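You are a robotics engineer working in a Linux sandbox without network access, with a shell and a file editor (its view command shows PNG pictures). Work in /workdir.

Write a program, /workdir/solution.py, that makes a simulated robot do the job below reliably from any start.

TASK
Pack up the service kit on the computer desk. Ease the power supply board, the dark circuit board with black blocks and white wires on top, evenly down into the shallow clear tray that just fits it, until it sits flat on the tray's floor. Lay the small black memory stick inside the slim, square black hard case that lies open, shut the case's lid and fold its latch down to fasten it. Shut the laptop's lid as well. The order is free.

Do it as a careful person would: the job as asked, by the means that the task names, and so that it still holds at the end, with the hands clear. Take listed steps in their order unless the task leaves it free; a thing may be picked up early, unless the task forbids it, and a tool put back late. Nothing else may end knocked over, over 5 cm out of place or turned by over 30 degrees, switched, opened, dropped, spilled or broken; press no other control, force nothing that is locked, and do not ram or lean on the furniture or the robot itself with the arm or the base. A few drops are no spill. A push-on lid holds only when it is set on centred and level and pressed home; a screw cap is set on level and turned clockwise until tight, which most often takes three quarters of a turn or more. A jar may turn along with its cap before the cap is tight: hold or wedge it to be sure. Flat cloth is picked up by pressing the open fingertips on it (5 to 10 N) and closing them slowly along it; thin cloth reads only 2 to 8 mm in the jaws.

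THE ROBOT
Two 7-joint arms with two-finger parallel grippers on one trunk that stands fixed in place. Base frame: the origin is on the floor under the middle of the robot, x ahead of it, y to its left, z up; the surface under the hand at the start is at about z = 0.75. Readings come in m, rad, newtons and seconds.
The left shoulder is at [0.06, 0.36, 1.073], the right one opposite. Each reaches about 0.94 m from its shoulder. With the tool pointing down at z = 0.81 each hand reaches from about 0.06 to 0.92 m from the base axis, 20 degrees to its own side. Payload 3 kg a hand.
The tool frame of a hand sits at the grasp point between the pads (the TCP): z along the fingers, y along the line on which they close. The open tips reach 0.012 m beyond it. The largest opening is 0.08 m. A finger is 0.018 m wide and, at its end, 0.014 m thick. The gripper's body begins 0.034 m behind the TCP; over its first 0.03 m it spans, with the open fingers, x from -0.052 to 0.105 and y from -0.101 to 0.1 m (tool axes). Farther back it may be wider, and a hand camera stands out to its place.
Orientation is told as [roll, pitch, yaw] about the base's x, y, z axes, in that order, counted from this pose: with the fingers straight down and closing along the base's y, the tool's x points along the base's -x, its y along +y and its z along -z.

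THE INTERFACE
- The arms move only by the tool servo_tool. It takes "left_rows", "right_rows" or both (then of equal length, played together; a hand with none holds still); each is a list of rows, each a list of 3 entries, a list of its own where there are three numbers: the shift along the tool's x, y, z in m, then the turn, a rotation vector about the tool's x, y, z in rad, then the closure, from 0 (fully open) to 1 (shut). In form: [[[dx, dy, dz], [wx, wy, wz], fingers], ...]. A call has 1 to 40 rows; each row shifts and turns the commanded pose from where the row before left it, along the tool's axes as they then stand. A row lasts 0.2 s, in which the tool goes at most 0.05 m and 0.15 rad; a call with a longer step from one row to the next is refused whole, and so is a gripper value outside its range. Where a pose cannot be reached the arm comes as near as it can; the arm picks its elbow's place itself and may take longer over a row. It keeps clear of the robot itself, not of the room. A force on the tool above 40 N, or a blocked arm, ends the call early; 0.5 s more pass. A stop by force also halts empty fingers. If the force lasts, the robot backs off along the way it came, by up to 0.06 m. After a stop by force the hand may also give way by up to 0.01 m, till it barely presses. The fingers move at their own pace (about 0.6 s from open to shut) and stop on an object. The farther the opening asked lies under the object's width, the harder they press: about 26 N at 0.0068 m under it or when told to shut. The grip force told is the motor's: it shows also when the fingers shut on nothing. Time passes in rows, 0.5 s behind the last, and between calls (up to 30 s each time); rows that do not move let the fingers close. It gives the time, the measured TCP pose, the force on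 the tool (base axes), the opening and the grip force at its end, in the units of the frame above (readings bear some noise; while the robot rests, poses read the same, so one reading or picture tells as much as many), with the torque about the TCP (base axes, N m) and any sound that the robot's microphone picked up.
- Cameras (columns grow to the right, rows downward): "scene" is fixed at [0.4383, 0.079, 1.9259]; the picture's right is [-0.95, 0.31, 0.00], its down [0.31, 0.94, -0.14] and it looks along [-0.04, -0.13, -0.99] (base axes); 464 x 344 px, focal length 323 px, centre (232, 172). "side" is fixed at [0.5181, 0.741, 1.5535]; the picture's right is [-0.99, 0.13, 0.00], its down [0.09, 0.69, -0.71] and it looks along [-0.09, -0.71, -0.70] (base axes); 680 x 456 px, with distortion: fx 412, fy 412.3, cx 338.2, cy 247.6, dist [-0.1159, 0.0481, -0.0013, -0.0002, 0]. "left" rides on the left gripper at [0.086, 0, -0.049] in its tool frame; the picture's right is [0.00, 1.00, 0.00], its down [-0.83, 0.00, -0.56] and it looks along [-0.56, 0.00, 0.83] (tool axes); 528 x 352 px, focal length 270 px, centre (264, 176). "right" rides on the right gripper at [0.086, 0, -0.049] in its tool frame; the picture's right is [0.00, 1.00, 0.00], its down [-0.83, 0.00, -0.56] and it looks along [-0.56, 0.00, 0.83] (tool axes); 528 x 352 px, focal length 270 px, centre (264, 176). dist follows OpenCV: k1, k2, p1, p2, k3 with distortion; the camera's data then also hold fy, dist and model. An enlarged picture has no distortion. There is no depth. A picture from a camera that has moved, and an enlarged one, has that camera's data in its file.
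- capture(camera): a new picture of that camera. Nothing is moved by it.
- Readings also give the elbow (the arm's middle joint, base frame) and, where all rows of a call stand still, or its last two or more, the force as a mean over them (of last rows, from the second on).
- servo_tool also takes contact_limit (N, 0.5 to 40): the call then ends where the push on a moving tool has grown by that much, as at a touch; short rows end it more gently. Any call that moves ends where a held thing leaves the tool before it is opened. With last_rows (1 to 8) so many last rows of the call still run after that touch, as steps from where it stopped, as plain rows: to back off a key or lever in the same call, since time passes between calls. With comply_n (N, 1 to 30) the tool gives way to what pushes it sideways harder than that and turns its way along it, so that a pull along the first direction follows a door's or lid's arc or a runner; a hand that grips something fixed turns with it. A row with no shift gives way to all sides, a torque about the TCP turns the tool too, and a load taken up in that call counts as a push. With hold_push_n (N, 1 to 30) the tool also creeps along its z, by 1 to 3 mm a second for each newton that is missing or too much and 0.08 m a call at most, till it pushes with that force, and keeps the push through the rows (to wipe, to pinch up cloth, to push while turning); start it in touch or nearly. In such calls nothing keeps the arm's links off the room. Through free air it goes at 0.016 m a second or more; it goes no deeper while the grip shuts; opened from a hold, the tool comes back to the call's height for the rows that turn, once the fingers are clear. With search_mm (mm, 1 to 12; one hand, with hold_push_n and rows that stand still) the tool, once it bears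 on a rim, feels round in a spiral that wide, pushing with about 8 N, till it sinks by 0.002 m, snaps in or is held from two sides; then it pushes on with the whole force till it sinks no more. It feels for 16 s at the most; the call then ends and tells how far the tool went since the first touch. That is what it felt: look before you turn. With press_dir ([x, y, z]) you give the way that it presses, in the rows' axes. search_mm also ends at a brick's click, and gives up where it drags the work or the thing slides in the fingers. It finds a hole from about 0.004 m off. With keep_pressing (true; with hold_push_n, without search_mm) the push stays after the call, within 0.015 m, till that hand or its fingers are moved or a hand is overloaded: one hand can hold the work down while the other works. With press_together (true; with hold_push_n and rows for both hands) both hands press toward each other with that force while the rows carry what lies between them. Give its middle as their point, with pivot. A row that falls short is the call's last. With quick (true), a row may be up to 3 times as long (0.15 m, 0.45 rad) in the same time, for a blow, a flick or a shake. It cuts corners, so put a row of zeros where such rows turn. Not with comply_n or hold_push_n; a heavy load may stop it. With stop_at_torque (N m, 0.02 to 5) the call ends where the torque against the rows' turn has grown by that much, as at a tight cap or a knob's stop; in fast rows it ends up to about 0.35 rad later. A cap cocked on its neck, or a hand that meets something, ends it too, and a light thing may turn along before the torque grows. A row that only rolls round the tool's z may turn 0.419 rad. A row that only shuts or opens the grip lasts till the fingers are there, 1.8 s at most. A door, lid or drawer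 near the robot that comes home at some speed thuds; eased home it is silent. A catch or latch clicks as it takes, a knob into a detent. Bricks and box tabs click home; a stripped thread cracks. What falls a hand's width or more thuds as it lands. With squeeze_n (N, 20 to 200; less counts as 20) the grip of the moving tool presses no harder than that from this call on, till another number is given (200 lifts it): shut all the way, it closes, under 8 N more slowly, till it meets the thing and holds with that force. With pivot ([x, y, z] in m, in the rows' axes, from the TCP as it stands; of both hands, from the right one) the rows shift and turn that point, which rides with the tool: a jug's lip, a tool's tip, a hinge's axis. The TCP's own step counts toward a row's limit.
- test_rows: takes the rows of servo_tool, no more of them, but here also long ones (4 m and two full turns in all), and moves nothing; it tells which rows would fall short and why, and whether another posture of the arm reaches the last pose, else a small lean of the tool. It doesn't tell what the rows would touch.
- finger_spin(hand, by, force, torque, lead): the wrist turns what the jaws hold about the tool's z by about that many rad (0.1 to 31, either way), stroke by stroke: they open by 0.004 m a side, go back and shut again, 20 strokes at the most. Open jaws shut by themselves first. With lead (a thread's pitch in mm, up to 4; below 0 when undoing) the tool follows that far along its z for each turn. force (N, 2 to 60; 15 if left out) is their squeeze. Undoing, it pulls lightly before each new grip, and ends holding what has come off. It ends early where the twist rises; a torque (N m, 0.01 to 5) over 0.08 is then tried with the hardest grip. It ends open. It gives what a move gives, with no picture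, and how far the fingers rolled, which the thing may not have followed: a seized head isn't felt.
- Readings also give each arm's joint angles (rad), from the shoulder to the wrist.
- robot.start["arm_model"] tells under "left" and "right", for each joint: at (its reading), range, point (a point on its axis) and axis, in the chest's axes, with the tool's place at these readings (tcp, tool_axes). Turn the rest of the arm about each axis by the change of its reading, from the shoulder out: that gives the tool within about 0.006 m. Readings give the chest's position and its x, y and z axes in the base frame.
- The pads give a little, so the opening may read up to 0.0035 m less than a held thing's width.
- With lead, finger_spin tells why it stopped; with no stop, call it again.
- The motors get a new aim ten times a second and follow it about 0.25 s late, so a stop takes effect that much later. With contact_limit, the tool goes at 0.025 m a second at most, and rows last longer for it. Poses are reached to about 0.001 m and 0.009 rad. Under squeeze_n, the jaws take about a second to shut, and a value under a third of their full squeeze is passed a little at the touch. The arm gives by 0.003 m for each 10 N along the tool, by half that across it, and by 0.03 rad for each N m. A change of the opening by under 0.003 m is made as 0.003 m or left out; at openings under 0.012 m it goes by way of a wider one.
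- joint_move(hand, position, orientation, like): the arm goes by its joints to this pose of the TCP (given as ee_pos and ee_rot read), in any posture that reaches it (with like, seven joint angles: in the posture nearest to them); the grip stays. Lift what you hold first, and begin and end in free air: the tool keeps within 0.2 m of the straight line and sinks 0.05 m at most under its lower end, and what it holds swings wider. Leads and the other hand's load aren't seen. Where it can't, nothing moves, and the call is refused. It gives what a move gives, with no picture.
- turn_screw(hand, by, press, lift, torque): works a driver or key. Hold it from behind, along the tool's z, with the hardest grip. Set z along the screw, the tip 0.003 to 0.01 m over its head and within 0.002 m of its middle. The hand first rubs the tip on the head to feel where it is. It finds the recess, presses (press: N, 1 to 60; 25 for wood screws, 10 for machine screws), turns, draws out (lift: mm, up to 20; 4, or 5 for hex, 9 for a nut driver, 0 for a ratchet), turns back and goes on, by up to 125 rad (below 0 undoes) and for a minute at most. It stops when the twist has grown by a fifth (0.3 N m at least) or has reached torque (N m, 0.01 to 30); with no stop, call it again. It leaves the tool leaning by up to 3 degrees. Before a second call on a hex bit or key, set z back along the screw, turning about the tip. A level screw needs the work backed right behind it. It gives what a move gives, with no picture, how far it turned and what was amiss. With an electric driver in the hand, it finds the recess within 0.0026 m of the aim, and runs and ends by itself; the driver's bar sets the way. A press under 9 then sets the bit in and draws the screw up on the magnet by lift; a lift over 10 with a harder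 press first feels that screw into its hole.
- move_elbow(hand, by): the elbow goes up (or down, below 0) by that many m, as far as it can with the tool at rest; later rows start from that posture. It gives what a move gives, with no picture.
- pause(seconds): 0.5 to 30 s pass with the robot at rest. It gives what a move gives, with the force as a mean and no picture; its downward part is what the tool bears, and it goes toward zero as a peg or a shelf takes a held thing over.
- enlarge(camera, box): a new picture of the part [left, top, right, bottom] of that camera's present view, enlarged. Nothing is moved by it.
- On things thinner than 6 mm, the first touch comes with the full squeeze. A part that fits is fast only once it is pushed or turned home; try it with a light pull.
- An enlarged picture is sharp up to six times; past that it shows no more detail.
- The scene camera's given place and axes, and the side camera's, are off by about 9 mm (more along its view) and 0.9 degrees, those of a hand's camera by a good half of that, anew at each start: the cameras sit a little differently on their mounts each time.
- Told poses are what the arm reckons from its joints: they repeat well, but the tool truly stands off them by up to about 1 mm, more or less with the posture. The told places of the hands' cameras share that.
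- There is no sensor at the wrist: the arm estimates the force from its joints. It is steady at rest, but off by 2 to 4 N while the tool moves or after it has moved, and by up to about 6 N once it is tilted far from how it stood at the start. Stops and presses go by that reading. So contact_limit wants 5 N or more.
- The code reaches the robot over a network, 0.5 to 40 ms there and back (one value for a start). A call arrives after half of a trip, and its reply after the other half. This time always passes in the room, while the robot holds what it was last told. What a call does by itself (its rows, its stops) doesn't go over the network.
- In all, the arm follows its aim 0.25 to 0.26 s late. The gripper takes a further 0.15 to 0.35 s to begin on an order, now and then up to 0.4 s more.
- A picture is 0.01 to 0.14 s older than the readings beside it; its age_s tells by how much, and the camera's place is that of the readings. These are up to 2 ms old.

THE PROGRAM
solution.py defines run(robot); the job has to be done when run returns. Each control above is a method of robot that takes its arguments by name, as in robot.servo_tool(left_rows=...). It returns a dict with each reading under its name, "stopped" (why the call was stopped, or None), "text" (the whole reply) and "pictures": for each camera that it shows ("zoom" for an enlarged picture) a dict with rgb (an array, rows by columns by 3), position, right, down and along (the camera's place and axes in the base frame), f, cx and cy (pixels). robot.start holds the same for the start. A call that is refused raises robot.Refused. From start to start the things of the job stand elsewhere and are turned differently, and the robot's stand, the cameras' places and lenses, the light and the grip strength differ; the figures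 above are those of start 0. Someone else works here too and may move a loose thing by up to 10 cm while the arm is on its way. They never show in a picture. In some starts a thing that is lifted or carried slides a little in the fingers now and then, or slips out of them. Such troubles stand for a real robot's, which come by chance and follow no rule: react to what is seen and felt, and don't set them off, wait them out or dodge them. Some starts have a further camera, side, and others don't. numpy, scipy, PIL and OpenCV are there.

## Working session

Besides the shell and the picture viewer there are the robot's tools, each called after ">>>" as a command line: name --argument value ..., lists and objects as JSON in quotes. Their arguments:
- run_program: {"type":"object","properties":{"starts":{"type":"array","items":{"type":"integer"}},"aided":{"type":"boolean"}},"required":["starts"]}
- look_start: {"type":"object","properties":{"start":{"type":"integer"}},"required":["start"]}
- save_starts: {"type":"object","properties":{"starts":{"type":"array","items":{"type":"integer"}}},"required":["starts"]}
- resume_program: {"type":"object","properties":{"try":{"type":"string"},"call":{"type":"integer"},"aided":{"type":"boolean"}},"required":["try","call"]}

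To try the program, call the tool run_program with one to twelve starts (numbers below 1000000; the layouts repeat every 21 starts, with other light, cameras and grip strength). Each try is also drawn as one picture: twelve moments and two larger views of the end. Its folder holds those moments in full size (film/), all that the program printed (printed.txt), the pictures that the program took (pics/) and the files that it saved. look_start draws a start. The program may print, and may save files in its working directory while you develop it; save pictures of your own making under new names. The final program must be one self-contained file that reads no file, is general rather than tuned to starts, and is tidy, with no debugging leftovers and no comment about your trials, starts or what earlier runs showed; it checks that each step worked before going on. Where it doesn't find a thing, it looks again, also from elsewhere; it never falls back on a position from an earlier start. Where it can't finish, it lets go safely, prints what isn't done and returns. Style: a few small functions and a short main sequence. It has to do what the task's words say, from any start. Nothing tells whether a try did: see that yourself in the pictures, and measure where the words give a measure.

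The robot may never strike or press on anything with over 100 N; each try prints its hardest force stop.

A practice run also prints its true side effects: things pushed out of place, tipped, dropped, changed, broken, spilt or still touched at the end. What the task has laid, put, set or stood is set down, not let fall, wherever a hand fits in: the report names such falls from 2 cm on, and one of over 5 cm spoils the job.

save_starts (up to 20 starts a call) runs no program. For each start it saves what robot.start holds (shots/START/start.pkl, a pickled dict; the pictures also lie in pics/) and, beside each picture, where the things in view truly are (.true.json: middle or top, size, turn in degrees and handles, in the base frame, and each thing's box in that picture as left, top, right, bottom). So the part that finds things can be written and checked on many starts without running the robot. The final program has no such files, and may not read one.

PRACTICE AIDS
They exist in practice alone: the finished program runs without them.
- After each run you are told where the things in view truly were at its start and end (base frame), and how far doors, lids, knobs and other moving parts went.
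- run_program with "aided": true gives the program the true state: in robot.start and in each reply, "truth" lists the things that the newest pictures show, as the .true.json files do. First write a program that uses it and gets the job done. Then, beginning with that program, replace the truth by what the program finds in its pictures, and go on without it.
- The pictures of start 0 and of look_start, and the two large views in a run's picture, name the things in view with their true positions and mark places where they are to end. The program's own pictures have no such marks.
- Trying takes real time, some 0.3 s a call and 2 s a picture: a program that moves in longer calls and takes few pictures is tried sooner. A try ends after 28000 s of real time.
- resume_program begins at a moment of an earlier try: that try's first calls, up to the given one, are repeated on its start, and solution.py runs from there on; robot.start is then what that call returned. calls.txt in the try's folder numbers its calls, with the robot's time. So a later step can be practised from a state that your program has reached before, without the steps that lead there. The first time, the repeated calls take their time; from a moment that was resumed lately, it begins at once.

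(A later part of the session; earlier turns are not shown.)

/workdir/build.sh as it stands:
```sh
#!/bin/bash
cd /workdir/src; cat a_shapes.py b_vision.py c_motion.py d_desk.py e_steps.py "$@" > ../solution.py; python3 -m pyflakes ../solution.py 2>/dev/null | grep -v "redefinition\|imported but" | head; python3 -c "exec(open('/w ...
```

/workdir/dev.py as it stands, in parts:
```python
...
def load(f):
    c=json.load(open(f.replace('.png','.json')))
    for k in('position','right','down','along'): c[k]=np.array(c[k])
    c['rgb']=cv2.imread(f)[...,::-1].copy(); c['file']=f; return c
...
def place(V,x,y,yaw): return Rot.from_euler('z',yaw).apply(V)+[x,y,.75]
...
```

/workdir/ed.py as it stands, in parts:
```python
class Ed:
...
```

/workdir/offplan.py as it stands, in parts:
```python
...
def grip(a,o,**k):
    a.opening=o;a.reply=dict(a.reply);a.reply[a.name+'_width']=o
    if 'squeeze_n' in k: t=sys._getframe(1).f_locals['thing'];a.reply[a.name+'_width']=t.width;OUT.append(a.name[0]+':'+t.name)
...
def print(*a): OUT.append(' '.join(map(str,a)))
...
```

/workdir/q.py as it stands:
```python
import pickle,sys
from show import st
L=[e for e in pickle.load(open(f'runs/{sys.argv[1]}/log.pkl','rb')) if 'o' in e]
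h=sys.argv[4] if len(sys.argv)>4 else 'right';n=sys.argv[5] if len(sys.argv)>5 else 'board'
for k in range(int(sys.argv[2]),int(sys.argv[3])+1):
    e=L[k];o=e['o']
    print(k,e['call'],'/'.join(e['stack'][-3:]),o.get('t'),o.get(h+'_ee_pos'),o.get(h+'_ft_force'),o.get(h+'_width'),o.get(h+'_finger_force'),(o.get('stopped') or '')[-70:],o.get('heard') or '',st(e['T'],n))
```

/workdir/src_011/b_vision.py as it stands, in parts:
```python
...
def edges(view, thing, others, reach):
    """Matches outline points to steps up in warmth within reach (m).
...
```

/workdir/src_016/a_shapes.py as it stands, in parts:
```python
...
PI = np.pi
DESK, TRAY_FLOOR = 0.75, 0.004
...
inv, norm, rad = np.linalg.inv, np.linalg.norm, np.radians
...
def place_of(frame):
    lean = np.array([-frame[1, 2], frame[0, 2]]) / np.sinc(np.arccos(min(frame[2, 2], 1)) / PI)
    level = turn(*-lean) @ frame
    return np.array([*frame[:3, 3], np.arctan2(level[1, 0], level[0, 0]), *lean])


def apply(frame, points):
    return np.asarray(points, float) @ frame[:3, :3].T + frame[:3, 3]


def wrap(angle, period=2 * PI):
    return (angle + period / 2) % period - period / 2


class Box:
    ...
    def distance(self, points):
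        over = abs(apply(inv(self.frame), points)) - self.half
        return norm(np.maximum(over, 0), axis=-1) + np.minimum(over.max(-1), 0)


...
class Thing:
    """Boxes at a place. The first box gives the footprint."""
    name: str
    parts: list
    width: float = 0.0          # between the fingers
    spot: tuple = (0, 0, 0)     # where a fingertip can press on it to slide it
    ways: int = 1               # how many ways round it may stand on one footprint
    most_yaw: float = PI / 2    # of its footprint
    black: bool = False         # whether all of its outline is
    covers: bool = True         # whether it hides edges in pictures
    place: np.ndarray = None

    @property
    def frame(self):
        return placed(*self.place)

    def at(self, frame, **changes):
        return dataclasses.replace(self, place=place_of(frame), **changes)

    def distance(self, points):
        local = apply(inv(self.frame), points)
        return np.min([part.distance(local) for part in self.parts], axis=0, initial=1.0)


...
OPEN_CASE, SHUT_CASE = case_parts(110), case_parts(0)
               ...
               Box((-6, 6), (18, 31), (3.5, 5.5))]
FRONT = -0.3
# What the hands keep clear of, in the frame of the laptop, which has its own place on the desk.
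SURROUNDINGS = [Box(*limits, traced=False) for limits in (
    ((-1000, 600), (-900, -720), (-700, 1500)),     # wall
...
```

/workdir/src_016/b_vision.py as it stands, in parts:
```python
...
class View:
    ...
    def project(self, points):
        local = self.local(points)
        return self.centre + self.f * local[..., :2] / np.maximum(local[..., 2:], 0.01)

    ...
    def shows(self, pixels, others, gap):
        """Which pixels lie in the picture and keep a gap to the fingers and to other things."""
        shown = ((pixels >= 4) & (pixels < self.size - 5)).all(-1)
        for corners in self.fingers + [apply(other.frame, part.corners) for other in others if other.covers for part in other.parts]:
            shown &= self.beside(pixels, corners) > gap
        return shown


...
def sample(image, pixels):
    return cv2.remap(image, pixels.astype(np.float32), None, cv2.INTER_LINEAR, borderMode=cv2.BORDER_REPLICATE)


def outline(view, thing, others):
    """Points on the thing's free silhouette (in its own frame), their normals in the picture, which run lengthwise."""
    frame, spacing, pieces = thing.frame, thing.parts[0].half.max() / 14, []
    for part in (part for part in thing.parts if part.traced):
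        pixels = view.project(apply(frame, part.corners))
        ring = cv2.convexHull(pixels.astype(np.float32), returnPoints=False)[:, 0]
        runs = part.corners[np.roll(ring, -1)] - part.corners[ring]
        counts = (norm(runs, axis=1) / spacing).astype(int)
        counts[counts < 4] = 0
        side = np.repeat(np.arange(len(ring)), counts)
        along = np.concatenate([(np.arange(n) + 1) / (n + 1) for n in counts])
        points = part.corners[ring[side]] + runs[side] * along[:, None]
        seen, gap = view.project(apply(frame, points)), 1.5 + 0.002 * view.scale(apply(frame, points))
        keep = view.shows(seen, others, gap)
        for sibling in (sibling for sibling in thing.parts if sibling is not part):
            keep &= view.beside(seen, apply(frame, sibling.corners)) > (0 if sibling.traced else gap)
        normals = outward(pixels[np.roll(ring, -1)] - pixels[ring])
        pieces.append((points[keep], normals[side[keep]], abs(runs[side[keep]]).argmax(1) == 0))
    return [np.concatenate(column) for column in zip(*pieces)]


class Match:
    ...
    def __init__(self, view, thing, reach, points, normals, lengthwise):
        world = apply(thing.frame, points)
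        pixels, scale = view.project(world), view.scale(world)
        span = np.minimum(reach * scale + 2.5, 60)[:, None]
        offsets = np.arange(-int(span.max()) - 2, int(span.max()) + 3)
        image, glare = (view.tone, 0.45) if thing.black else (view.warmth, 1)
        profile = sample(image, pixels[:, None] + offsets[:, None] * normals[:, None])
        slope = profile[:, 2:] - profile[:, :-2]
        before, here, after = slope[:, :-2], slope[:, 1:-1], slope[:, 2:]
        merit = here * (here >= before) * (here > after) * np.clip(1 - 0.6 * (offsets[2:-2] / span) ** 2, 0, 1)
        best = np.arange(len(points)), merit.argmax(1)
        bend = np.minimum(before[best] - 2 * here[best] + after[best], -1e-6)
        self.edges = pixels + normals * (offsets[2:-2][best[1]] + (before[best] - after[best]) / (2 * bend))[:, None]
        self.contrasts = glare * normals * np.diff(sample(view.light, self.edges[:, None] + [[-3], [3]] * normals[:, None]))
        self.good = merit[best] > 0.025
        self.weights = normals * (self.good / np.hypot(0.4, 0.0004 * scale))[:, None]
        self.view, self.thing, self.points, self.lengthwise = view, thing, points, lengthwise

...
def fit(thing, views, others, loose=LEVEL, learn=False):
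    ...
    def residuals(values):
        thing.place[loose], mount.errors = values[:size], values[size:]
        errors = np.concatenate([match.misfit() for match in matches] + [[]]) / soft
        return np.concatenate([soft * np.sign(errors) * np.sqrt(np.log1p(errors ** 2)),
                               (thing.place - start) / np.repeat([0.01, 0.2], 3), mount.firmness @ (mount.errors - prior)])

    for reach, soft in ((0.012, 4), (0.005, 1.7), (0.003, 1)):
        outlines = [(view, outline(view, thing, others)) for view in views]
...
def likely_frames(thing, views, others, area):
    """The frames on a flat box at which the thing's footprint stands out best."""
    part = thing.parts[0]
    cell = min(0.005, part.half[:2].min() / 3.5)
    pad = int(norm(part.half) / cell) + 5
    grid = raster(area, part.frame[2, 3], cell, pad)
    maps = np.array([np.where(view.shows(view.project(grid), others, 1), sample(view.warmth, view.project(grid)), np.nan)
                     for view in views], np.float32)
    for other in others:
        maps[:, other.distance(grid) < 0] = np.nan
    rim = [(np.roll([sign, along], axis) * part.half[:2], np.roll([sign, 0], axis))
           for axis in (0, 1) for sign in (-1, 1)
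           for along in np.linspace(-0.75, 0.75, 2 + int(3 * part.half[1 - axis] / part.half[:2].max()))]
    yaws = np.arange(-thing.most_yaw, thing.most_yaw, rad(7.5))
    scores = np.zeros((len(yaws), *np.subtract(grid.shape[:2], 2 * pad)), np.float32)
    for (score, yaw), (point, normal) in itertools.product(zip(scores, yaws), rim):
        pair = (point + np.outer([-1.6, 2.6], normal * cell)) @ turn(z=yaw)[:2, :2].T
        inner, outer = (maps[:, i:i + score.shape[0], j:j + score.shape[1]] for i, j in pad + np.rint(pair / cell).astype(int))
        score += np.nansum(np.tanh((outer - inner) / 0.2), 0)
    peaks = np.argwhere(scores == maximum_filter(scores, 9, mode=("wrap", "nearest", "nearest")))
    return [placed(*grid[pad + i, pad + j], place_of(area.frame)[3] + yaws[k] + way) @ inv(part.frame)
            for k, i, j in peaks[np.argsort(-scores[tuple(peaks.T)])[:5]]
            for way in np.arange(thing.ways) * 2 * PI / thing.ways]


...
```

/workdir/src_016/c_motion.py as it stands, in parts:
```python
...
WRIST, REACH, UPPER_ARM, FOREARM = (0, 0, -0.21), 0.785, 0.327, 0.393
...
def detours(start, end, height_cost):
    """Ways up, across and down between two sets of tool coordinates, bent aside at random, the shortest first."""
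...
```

```bash
cd /workdir && cat > stops.py <<'E'
import pickle,sys,glob
for d in sorted(sum((glob.glob(f'runs/{a}_*') for a in sys.argv[1].split(',')),[])):
    try: L=[e for e in pickle.load(open(d+'/log.pkl','rb')) if 'o' in e]
    except Exception: continue
    for k,e in enumerate(L):
        s=e['o'].get('stopped') or ''
        if 'passed its limit' in s or 'blocked' in s:
            h='left' if 'left_rows' in e['args'] else 'right'
            print(d,k,e['stack'][1:],{a:b for a,b in e['args'].items() if 'rows' not in a},s[:110])
            for j in (k-2,k-1,k,k+1): o=L[j]['o'];print('    ',j,o.get(h+'_ee_pos'),o.get(h+'_ee_rot'),o.get(h+'_ft_force'),o.get(h+'_width'),o.get(h+'_finger_force'))
E
python3 stops.py 014,016,017 | cut -c1-260 | grep -A4 -v "^ " | grep -A4 "start4 \|start52\|016_"; for s in 211 230 224 6; do python3 show.py 017_start$s slide | grep -v "tour\|travel\|look" | grep -v ">>" | cut -c1-200; done
```

```text
runs/014_start52 65 ['shut_laptop', 'meets', 'touch', 'servo'] {'contact_limit': 8} stopped in row 7 (left hand): the force on the tool passed its limit at 40 N (the readings are from after the 
     63 [0.4564, 0.1484, 0.8107] [0.0, -0.45, 0.003] [-1.2, 0.9, 0.7] 0.0 30.1
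     64 [0.456, 0.1485, 0.7992] [-0.002, -0.449, 0.003] [-1.7, 2.1, 0.5] 0.0 30.1
     65 [0.4556, 0.148, 0.7931] [-0.002, -0.449, 0.002] [-1.0, 1.4, 1.2] 0.0057 3.2
     66 [0.4561, 0.1483, 0.9435] [-0.007, -0.447, 0.003] [0.1, 0.7, -0.8] 0.0 0.1
runs/016_start211 132 ['stow_stick', 'make_room', 'servo'] {'hold_push_n': 6} stopped in row 4 (left hand): the force on the tool passed its limit at 40 N (the readings are from after the 
     130 [0.4662, 0.3413, 0.7765] [-0.249, 0.005, 0.248] [-1.2, 1.6, 0.6] 0.0 33.2
     131 [0.4665, 0.3411, 0.7737] [-0.249, 0.003, 0.248] [-1.3, 0.1, 0.5] 0.0 32.8
     132 [0.4669, 0.3449, 0.7736] [-0.251, 0.002, 0.246] [0.1, 0.6, -0.8] 0.0005 0.0
     133 [0.4665, 0.3448, 0.8734] [-0.249, 0.002, 0.248] [-0.6, 0.9, -1.3] 0.0 0.0
runs/016_start230 133 ['stow_stick', 'make_room', 'servo'] {'hold_push_n': 6} stopped in row 4 (left hand): the force on the tool passed its limit at 40 N (the readings are from after the 
     131 [0.467, 0.3409, 0.776] [-0.251, 0.004, 0.253] [-0.5, 1.3, 1.1] 0.0 30.6
     132 [0.4674, 0.341, 0.7735] [-0.244, -0.002, 0.251] [-0.9, 0.1, 1.6] 0.0 31.1
     133 [0.468, 0.3469, 0.7733] [-0.244, -0.004, 0.251] [0.0, 0.7, 0.7] 0.0 0.4
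     134 [0.4674, 0.3472, 0.8731] [-0.243, -0.004, 0.251] [-0.4, -0.1, 1.5] 0.0 0.0
--
runs/017_start4 291 ['recover', 'touch', 'servo'] {'contact_limit': 6} stopped in row 6 (right hand): the force on the tool passed its limit at 40 N (the readings are from after the
     289 None None None None None
     290 [0.4736, -0.341, 0.8185] [0.004, 0.0, 0.914] [-0.3, -2.4, -1.3] 0.0598 0.1
     291 [0.4734, -0.3408, 0.8023] [0.004, -0.002, 0.914] [-1.0, -0.6, 2.1] 0.0 32.8
     292 [0.4734, -0.3408, 0.8024] [0.004, -0.002, 0.914] [-0.3, -0.8, 1.2] 0.0079 0.0
126 187.4 ravel/tuck_elbow joint_move 
128 190.0 ravel/tuck_elbow joint_move 
   fit confirm stick [0.4711 0.3431 0.75  ] -75.9 [[64, 13], [64, 13]]
131 192.3 de/approach/grip l [0.4664 0.3467 0.8708] y0.78 F[-0.1 0.0 -2.7] w0.0   
132 193.4 _room/slide/move l [0.4662 0.3472 0.791] y0.78 F[-1.0 0.2 -0.8] w0.0   
133 194.8 room/slide/touch l [0.4663 0.3467 0.7765] y0.78 F[0.2 1.3 0.8] w0.0   
134 196.9 room/slide/touch l [0.4659 0.3462 0.7712] y0.77 F[0.4 1.1 0.7] w0.0  the force on the tool c  {'stick': (0.47 0.341 0.754 -75.0 0)}
135 198.9 /make_room/slide l [0.4667 0.3656 0.7712] y0.77 F[0.2 0.1 6.5] w0.0   {'stick': (0.471 0.36 0.754 -75.0 0)}
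136 200.2 _room/slide/rise l [0.4662 0.3664 0.8686] y0.77 F[-0.6 1.7 -1.4] w0.0   
143 206.3 ravel/tuck_elbow joint_move 
   fit locate stick [0.4714 0.3619 0.75  ] -75.5 [[252, 52], [256, 52]]
303 414.6 de/approach/grip r [0.6681 -0.2887 0.8665] y0.31 F[-2.3 -0.7 0.4] w0.0   
304 415.9 _room/slide/move r [0.6696 -0.2882 0.7864] y0.31 F[-1.2 -1.8 1.1] w0.0   
305 417.3 room/slide/touch r [0.6687 -0.2885 0.7721] y0.31 F[-1.7 0.3 1.2] w0.0   
306 419.6 room/slide/touch r [0.6678 -0.2892 0.7661] y0.30 F[-0.1 -0.5 0.7] w0.0  the force on the tool c  
307 422.1 /make_room/slide r [0.6387 -0.2886 0.7659] y0.30 F[1.1 0.0 5.9] w0.0   {'tray': (0.645 -0.29 -102.0)}
308 423.4 _room/slide/rise r [0.6373 -0.2884 0.8628] y0.30 F[-1.1 0.5 0.1] w0.0   
323 439.0 ravel/tuck_elbow joint_move 
329 445.0 ravel/tuck_elbow joint_move 
   fit locate tray [ 0.6445 -0.2883  0.75  ] 77.8 [[125, 164], [126, 178]]
128 188.1 ravel/tuck_elbow joint_move 
   fit confirm stick [0.4725 0.3426 0.75  ] -75.2 [[52, 13], [64, 13]]
132 191.8 de/approach/grip l [0.4678 0.345 0.8708] y0.78 F[1.7 -1.1 1.4] w0.0   
133 192.9 _room/slide/move l [0.4675 0.3458 0.7915] y0.78 F[-0.9 1.0 1.3] w0.0   
134 194.2 room/slide/touch l [0.4673 0.346 0.7771] y0.78 F[0.9 0.1 1.6] w0.0   
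135 196.5 room/slide/touch l [0.4679 0.3459 0.7713] y0.79 F[-1.1 -0.5 1.6] w0.0  the force on the tool c  {'stick': (0.471 0.341 0.754 -75.0 0)}
136 198.4 /make_room/slide l [0.4685 0.3648 0.7709] y0.78 F[-1.8 -2.8 9.7] w0.0   {'stick': (0.472 0.36 0.754 -75.0 0)}
137 199.7 _room/slide/rise l [0.4676 0.3657 0.8675] y0.78 F[0.3 -1.2 -2.4] w0.0   
145 207.4 ravel/tuck_elbow joint_move 
   fit locate stick [0.4731 0.3607 0.75  ] -75.7 [[250, 52], [256, 52]]
   fit confirm stick [0.571  0.3421 0.75  ] -75.4 [[56, 13], [64, 13]]
124 175.1 de/approach/grip l [0.5663 0.3448 0.871] y0.77 F[-0.3 -0.9 1.4] w0.0   
125 176.3 _room/slide/move l [0.5668 0.3461 0.7906] y0.78 F[-0.2 -1.6 1.2] w0.0   
126 177.7 room/slide/touch l [0.5669 0.3454 0.7778] y0.77 F[-0.8 -1.3 2.8] w0.0   
127 180.1 room/slide/touch l [0.5667 0.3459 0.7713] y0.77 F[-1.5 -1.8 2.2] w0.0  the force on the tool c  
128 182.0 /make_room/slide l [0.567 0.3645 0.7713] y0.77 F[-1.8 -4.2 5.2] w0.0   {'stick': (0.571 0.361 0.754 -75.0 0)}
129 183.3 _room/slide/rise l [0.5667 0.3645 0.8689] y0.77 F[-1.6 -0.3 0.1] w0.0   
   fit locate stick [0.5714 0.3607 0.75  ] -75.5 [[242, 52], [256, 52]]
   fit confirm stick [0.5195 0.3434 0.75  ] -75.5 [[60, 13], [64, 13]]
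129 183.5 de/approach/grip l [0.5142 0.3465 0.8703] y0.77 F[-0.3 1.4 -0.6] w0.0   
130 184.7 _room/slide/move l [0.5152 0.3465 0.7923] y0.77 F[-0.5 -0.2 -0.6] w0.0   
131 186.0 room/slide/touch l [0.5138 0.347 0.7761] y0.78 F[0.6 0.0 0.7] w0.0   
132 188.3 room/slide/touch l [0.5141 0.3467 0.7705] y0.78 F[1.1 -0.2 1.5] w0.0  the force on the tool c  {'stick': (0.521 0.341 0.754 -75.0 0)}
133 190.2 /make_room/slide l [0.515 0.3651 0.7708] y0.78 F[0.1 -3.5 6.5] w0.0   {'stick': (0.522 0.36 0.754 -75.0 0)}
134 191.5 _room/slide/rise l [0.5142 0.3661 0.8682] y0.78 F[0.0 1.3 -0.5] w0.0   
   fit locate stick [0.5202 0.3614 0.75  ] -76.0 [[252, 52], [256, 52]]
```

```bash
cd /workdir && cp -r src src_017 && cat ed.py && python3 - <<'E'
from ed import Ed
with Ed('e_steps.py') as e:
    e('''    arm.load = None
    if arm.opening == 0 and''','''    arm.load = None
    arm.grip(arm.opening)       # after a slip the fingers are still closing
    if arm.opening == 0 and''')
with Ed('c_motion.py') as e:
    e('''WRIST, REACH, UPPER_ARM, FOREARM = (0, 0, -0.21), 0.785, 0.327, 0.393''','''WRIST, UPPER_ARM, FOREARM = (0, 0, -0.21), 0.327, 0.393
FOLDED, STRETCHED = 0.315, 0.785    # from shoulder to wrist; an arm folded further swings its elbow aside''')
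    e('''    def within_reach(self, poses):
        return all(norm(apply(pose, WRIST) - self.shoulder) < REACH
''','''    def stretch(self, pose):
        return norm(apply(pose, WRIST) - self.shoulder)

    def within_reach(self, poses, least=0):
        return all(least < self.stretch(pose) < STRETCHED
''')
    e('''        for way in detours(start, end, 20 if self.load else 0):''','''        folded = min(FOLDED, self.stretch(self.pose), self.stretch(goal)) - 0.015
        for way in detours(start, end, 20 if self.load else 0):''')
    e('''self.within_reach(poses[2:-2])''','''self.within_reach(poses[2:-2], folded)''')
    e('''                if gap > 0.003:
                    ranked.append((cost + 0.2 * abs(twist) + 0.1 * wrist ** 2 + 0.03 / min(gap, 0.03), opening, local))
''','''                strain = 0.2 * abs(twist) + 0.1 * wrist ** 2 + 100 * max(FOLDED - min(map(self.stretch, poses)), 0)
                if gap > 0.003:
                    ranked.append((cost + strain + 0.03 / min(gap, 0.03), opening, local))
''')
with Ed('d_desk.py') as e:
    e('''        guesses = {thing.at(frame): 0 for frame in frames}
''','''        if thing.parts is SHUT_CASE:        # it looks much the same from all four sides
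            frames = [frame for frame in frames if abs(wrap(place_of(frame)[3] - thing.place[3])) < PI / 4]
        guesses = {thing.at(frame): 0 for frame in frames}
''')
E
grep -n "REACH" src/*.py *.py | grep -v "^solution\|^t[0-9]" | head; ./build.sh x_log.py; awk 'length>120{print FILENAME": "FNR": "length}' src/[a-e]_*.py; cat offplan.py
```

```text
class Ed:
    def __init__(s,f): s.f='/workdir/src/'+f
    def __enter__(s): s.s=open(s.f).read();return s
    def __exit__(s,t,*a):
        if t is None: open(s.f,'w').write(s.s)
    def __call__(s,a,b):
        assert a in s.s,a
        s.s=s.s.replace(a,b)
    def span(s,a,b,new):
        i=s.s.index(a);j=s.s.index(b,i) if b else len(s.s);s.s=s.s[:i]+new+s.s[j:]
978 ../solution.py
src/b_vision.py: 54: 133
src/b_vision.py: 104: 124
src/b_vision.py: 135: 123
src/b_vision.py: 159: 121
src/b_vision.py: 174: 121
src/b_vision.py: 185: 127
# kinematic dry run of the planner
exec(open('off.py').read())
from multiprocessing import Pool
def setp(a,p):
    a.reply=dict(a.reply);a.reply[a.name+'_ee_pos']=p[:3,3].tolist();a.reply[a.name+'_ee_rot']=Rotation.from_matrix((p@DOWN)[:3,:3]).as_euler('xyz').tolist()
    if a.load: a.load.place=place_of(a.pose@a.hold)
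def servo(a,poses,step,**k):
    if 'hold_push_n' in k: t=sys._getframe(1).f_locals['thing'];d=(poses[-1]-a.pose)[:2,3];t.place[:2]+=d;OUT.append(f'drag {t.name} {(d*1e3).round()} {place_of(inv(t.frame)@a.pose@DOWN)[3:].round(2)}')
    if a.load:
        for p,q in zip([a.pose,*poses],poses):
            if (q@a.hold)[2,3]>DESK+.05: HIGH[a.load.name]=HIGH.get(a.load.name,0)+norm((p-q)[:3,3])
    setp(a,poses[-1]);a.reply['heard']='click'
def touch(a,p,force=6): setp(a,p);return 0
def grip(a,o,**k):
    a.opening=o;a.reply=dict(a.reply);a.reply[a.name+'_width']=o
    if 'squeeze_n' in k: t=sys._getframe(1).f_locals['thing'];a.reply[a.name+'_width']=t.width;OUT.append(a.name[0]+':'+t.name)
Arm.servo=servo;Arm.touch=touch;Arm.grip=grip;Arm.tuck_elbow=lambda a:None;Arm.look=lambda a:1;drift=lambda *a:0
locate_plug=lambda s,v,a:a.distance(s.place[:3])<.01
def locate(d,t,v,area,least=0):
    NV.append(len(v))
    if t.place is None: t.place=t.true
    return True
Desk.locate=locate;Desk.confirm=lambda *a,**k:0
def print(*a): OUT.append(' '.join(map(str,a)))
def go(n):
    global OUT,Desk,NV,HIGH;OUT=[];NV=[];HIGH={};d=world(n%21);D=Desk;Desk=lambda r:d;Desk.survey=D.survey;t0=time.time()
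    if n>20: shuffle(d,n)
    for t in d.things: t.true=t.place;t.place=None
    try: _run(None)
    except Exception as e: OUT.append('CRASH '+traceback.format_exc()[-400:])
    Desk=D
    return f'{n} {time.time()-t0:.0f}s '+''.join(map(str,NV))[:20]+' '+' | '.join(x for x in dict.fromkeys(OUT) if x!='r:board')+''.join(f' high {k} {v:.2f}' for k,v in HIGH.items())
def shuffle(d,n):
    g=np.random.default_rng(n);o=d.laptop.place
    while True:
        for t in (d.case,d.tray,d.board): t.place=o+[g.uniform(-.24,.05 if t is not d.tray else .11),g.uniform(-.64 if t is not d.case else -.5,-.255),0,g.uniform(-PI,PI),0,0]
        if all(min(x.distance(apply(t.frame,p.grid)).min() for p in t.parts for x in d.things if x is not t)>.015 and norm(t.place[:2]-[.06,-.36])<.77 for t in (d.case,d.tray,d.board)): break
    while True:
        d.stick.place=o+[g.uniform(-.285,-.12),g.uniform(0,.295),0,g.uniform(-PI,PI),0,0]
        if min(x.distance(apply(d.stick.frame,p.grid)+[0,0,.008]).min() for p in d.stick.parts for x in d.things if x is not d.stick)>.006: break
if __name__=='__main__':
    for r in Pool(2).map(go,eval(sys.argv[1]),1): _print(r)
```

```bash
cd /workdir && python3 - <<'E'
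from ed import Ed
with Ed('a_shapes.py') as e:
    e('''    black: bool = False         # whether all of its outline is
''','''    black: bool = False         # whether its whole outline is black
''')
    e('''FRONT = -0.3
# What the hands keep clear of, in the frame of the laptop, which has its own place on the desk.
''','''
# The laptop has its own place on the desk. In its frame: the desk's front edge, and what the hands keep clear of.
FRONT = -0.3
''')
with Ed('b_vision.py') as e:
    e('''        for corners in self.fingers + [apply(other.frame, part.corners) for other in others if other.covers for part in other.parts]:
''','''        bodies = [apply(other.frame, part.corners) for other in others if other.covers for part in other.parts]
        for corners in self.fingers + bodies:
''')
    e('''        self.contrasts = glare * normals * np.diff(sample(view.light, self.edges[:, None] + [[-3], [3]] * normals[:, None]))
''','''        flanks = self.edges[:, None] + [[-3], [3]] * normals[:, None]
        self.contrasts = glare * normals * np.diff(sample(view.light, flanks))
''')
    e('''                               (thing.place - start) / np.repeat([0.01, 0.2], 3), mount.firmness @ (mount.errors - prior)])
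''','''                               (thing.place - start) / np.repeat([0.01, 0.2], 3),
                               mount.firmness @ (mount.errors - prior)])
''')
    e('''    maps = np.array([np.where(view.shows(view.project(grid), others, 1), sample(view.warmth, view.project(grid)), np.nan)
                     for view in views], np.float32)
''','''    maps = np.array([sample(view.warmth, view.project(grid)) for view in views])
    maps[~np.array([view.shows(view.project(grid), others, 1) for view in views])] = np.nan
''')
    e('''    scores = np.zeros((len(yaws), *np.subtract(grid.shape[:2], 2 * pad)), np.float32)
''','''    rows, columns = np.subtract(grid.shape[:2], 2 * pad)
    scores = np.zeros((len(yaws), rows, columns), np.float32)
''')
    e('''(maps[:, i:i + score.shape[0], j:j + score.shape[1]] for''','''(maps[:, i:i + rows, j:j + columns] for''')
    e('''    """Points on the thing's free silhouette (in its own frame), their normals in the picture, which run lengthwise."""''',
      '''    """Points on a thing's free silhouette: in its own frame, their normals in the picture, and which lie lengthwise."""''')
E
awk 'length>120{print FILENAME": "FNR": "length": "$0}' src/[a-e]_*.py; ./build.sh x_log.py; time python3 offplan.py "range(21)" 2>&1 | cut -c1-200
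```

```text
src/b_vision.py: 162: 121:     return all(other.distance([*thing.place[:2], DESK + 0.012]) > 0 or other.parts[0].half[0] < 0.02 for other in others)
983 ../solution.py
0 13s 1444444444444444 l:stick | drag tray [-20.   0.] [-1.57 -0.    0.  ]
1 15s 14444444444444444 drag stick [ 0. 20.] [ 2.09 -0.    0.  ] | l:stick | drag tray [-20.   0.] [ 2.09 -0.    0.  ]
2 42s 144444444444334 l:stick high stick 0.78
3 16s 144444444444444 l:stick
4 13s 144444444444444 l:stick
5 12s 1444444444444444 r:stick | drag board [ 0. 30.] [ 2.09 -0.    0.  ]
6 16s 1444444444444444 drag stick [ 0. 20.] [ 2.09 -0.    0.  ] | l:stick
7 14s 14444444444444444 l:stick | r:stick
8 23s 14444444444444444 l:stick | r:stick
9 9s 144444444443444 r:stick
10 31s 144444444444444 r:stick high stick 0.54
11 15s 144444444444444 l:stick
12 16s 144444444444444 r:stick
13 34s 144444444444444 r:stick high stick 0.52
14 14s 1444444444444444 drag stick [ 0. 20.] [ 2.09 -0.    0.  ] | l:stick
15 42s 144444444444444 l:stick high stick 0.45
16 12s 144444444444444 r:stick
17 24s 144444444444444444 l:stick | r:stick | drag tray [ 0. 20.] [ 1.05 -0.    0.  ] high stick 0.36
18 15s 144444444444444 l:stick
19 44s 144444444444444 l:stick high stick 0.55
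20 20s 1444444444444444 drag stick [ 0. 30.] [ 1.57 -0.    0.  ] | l:stick
real	3m47.671s
user	7m11.020s
sys	0m0.465s
```

```bash
cd /workdir && python3 - <<'E'
from ed import Ed
with Ed('b_vision.py') as e:
    e('''    return all(other.distance([*thing.place[:2], DESK + 0.012]) > 0 or other.parts[0].half[0] < 0.02 for other in others)
''','''    large = [other for other in others if other.parts[0].half[0] > 0.02]
    return all(other.distance([*thing.place[:2], DESK + 0.012]) > 0 for other in large)
''')
E
./build.sh x_log.py
```

```text
984 ../solution.py
```

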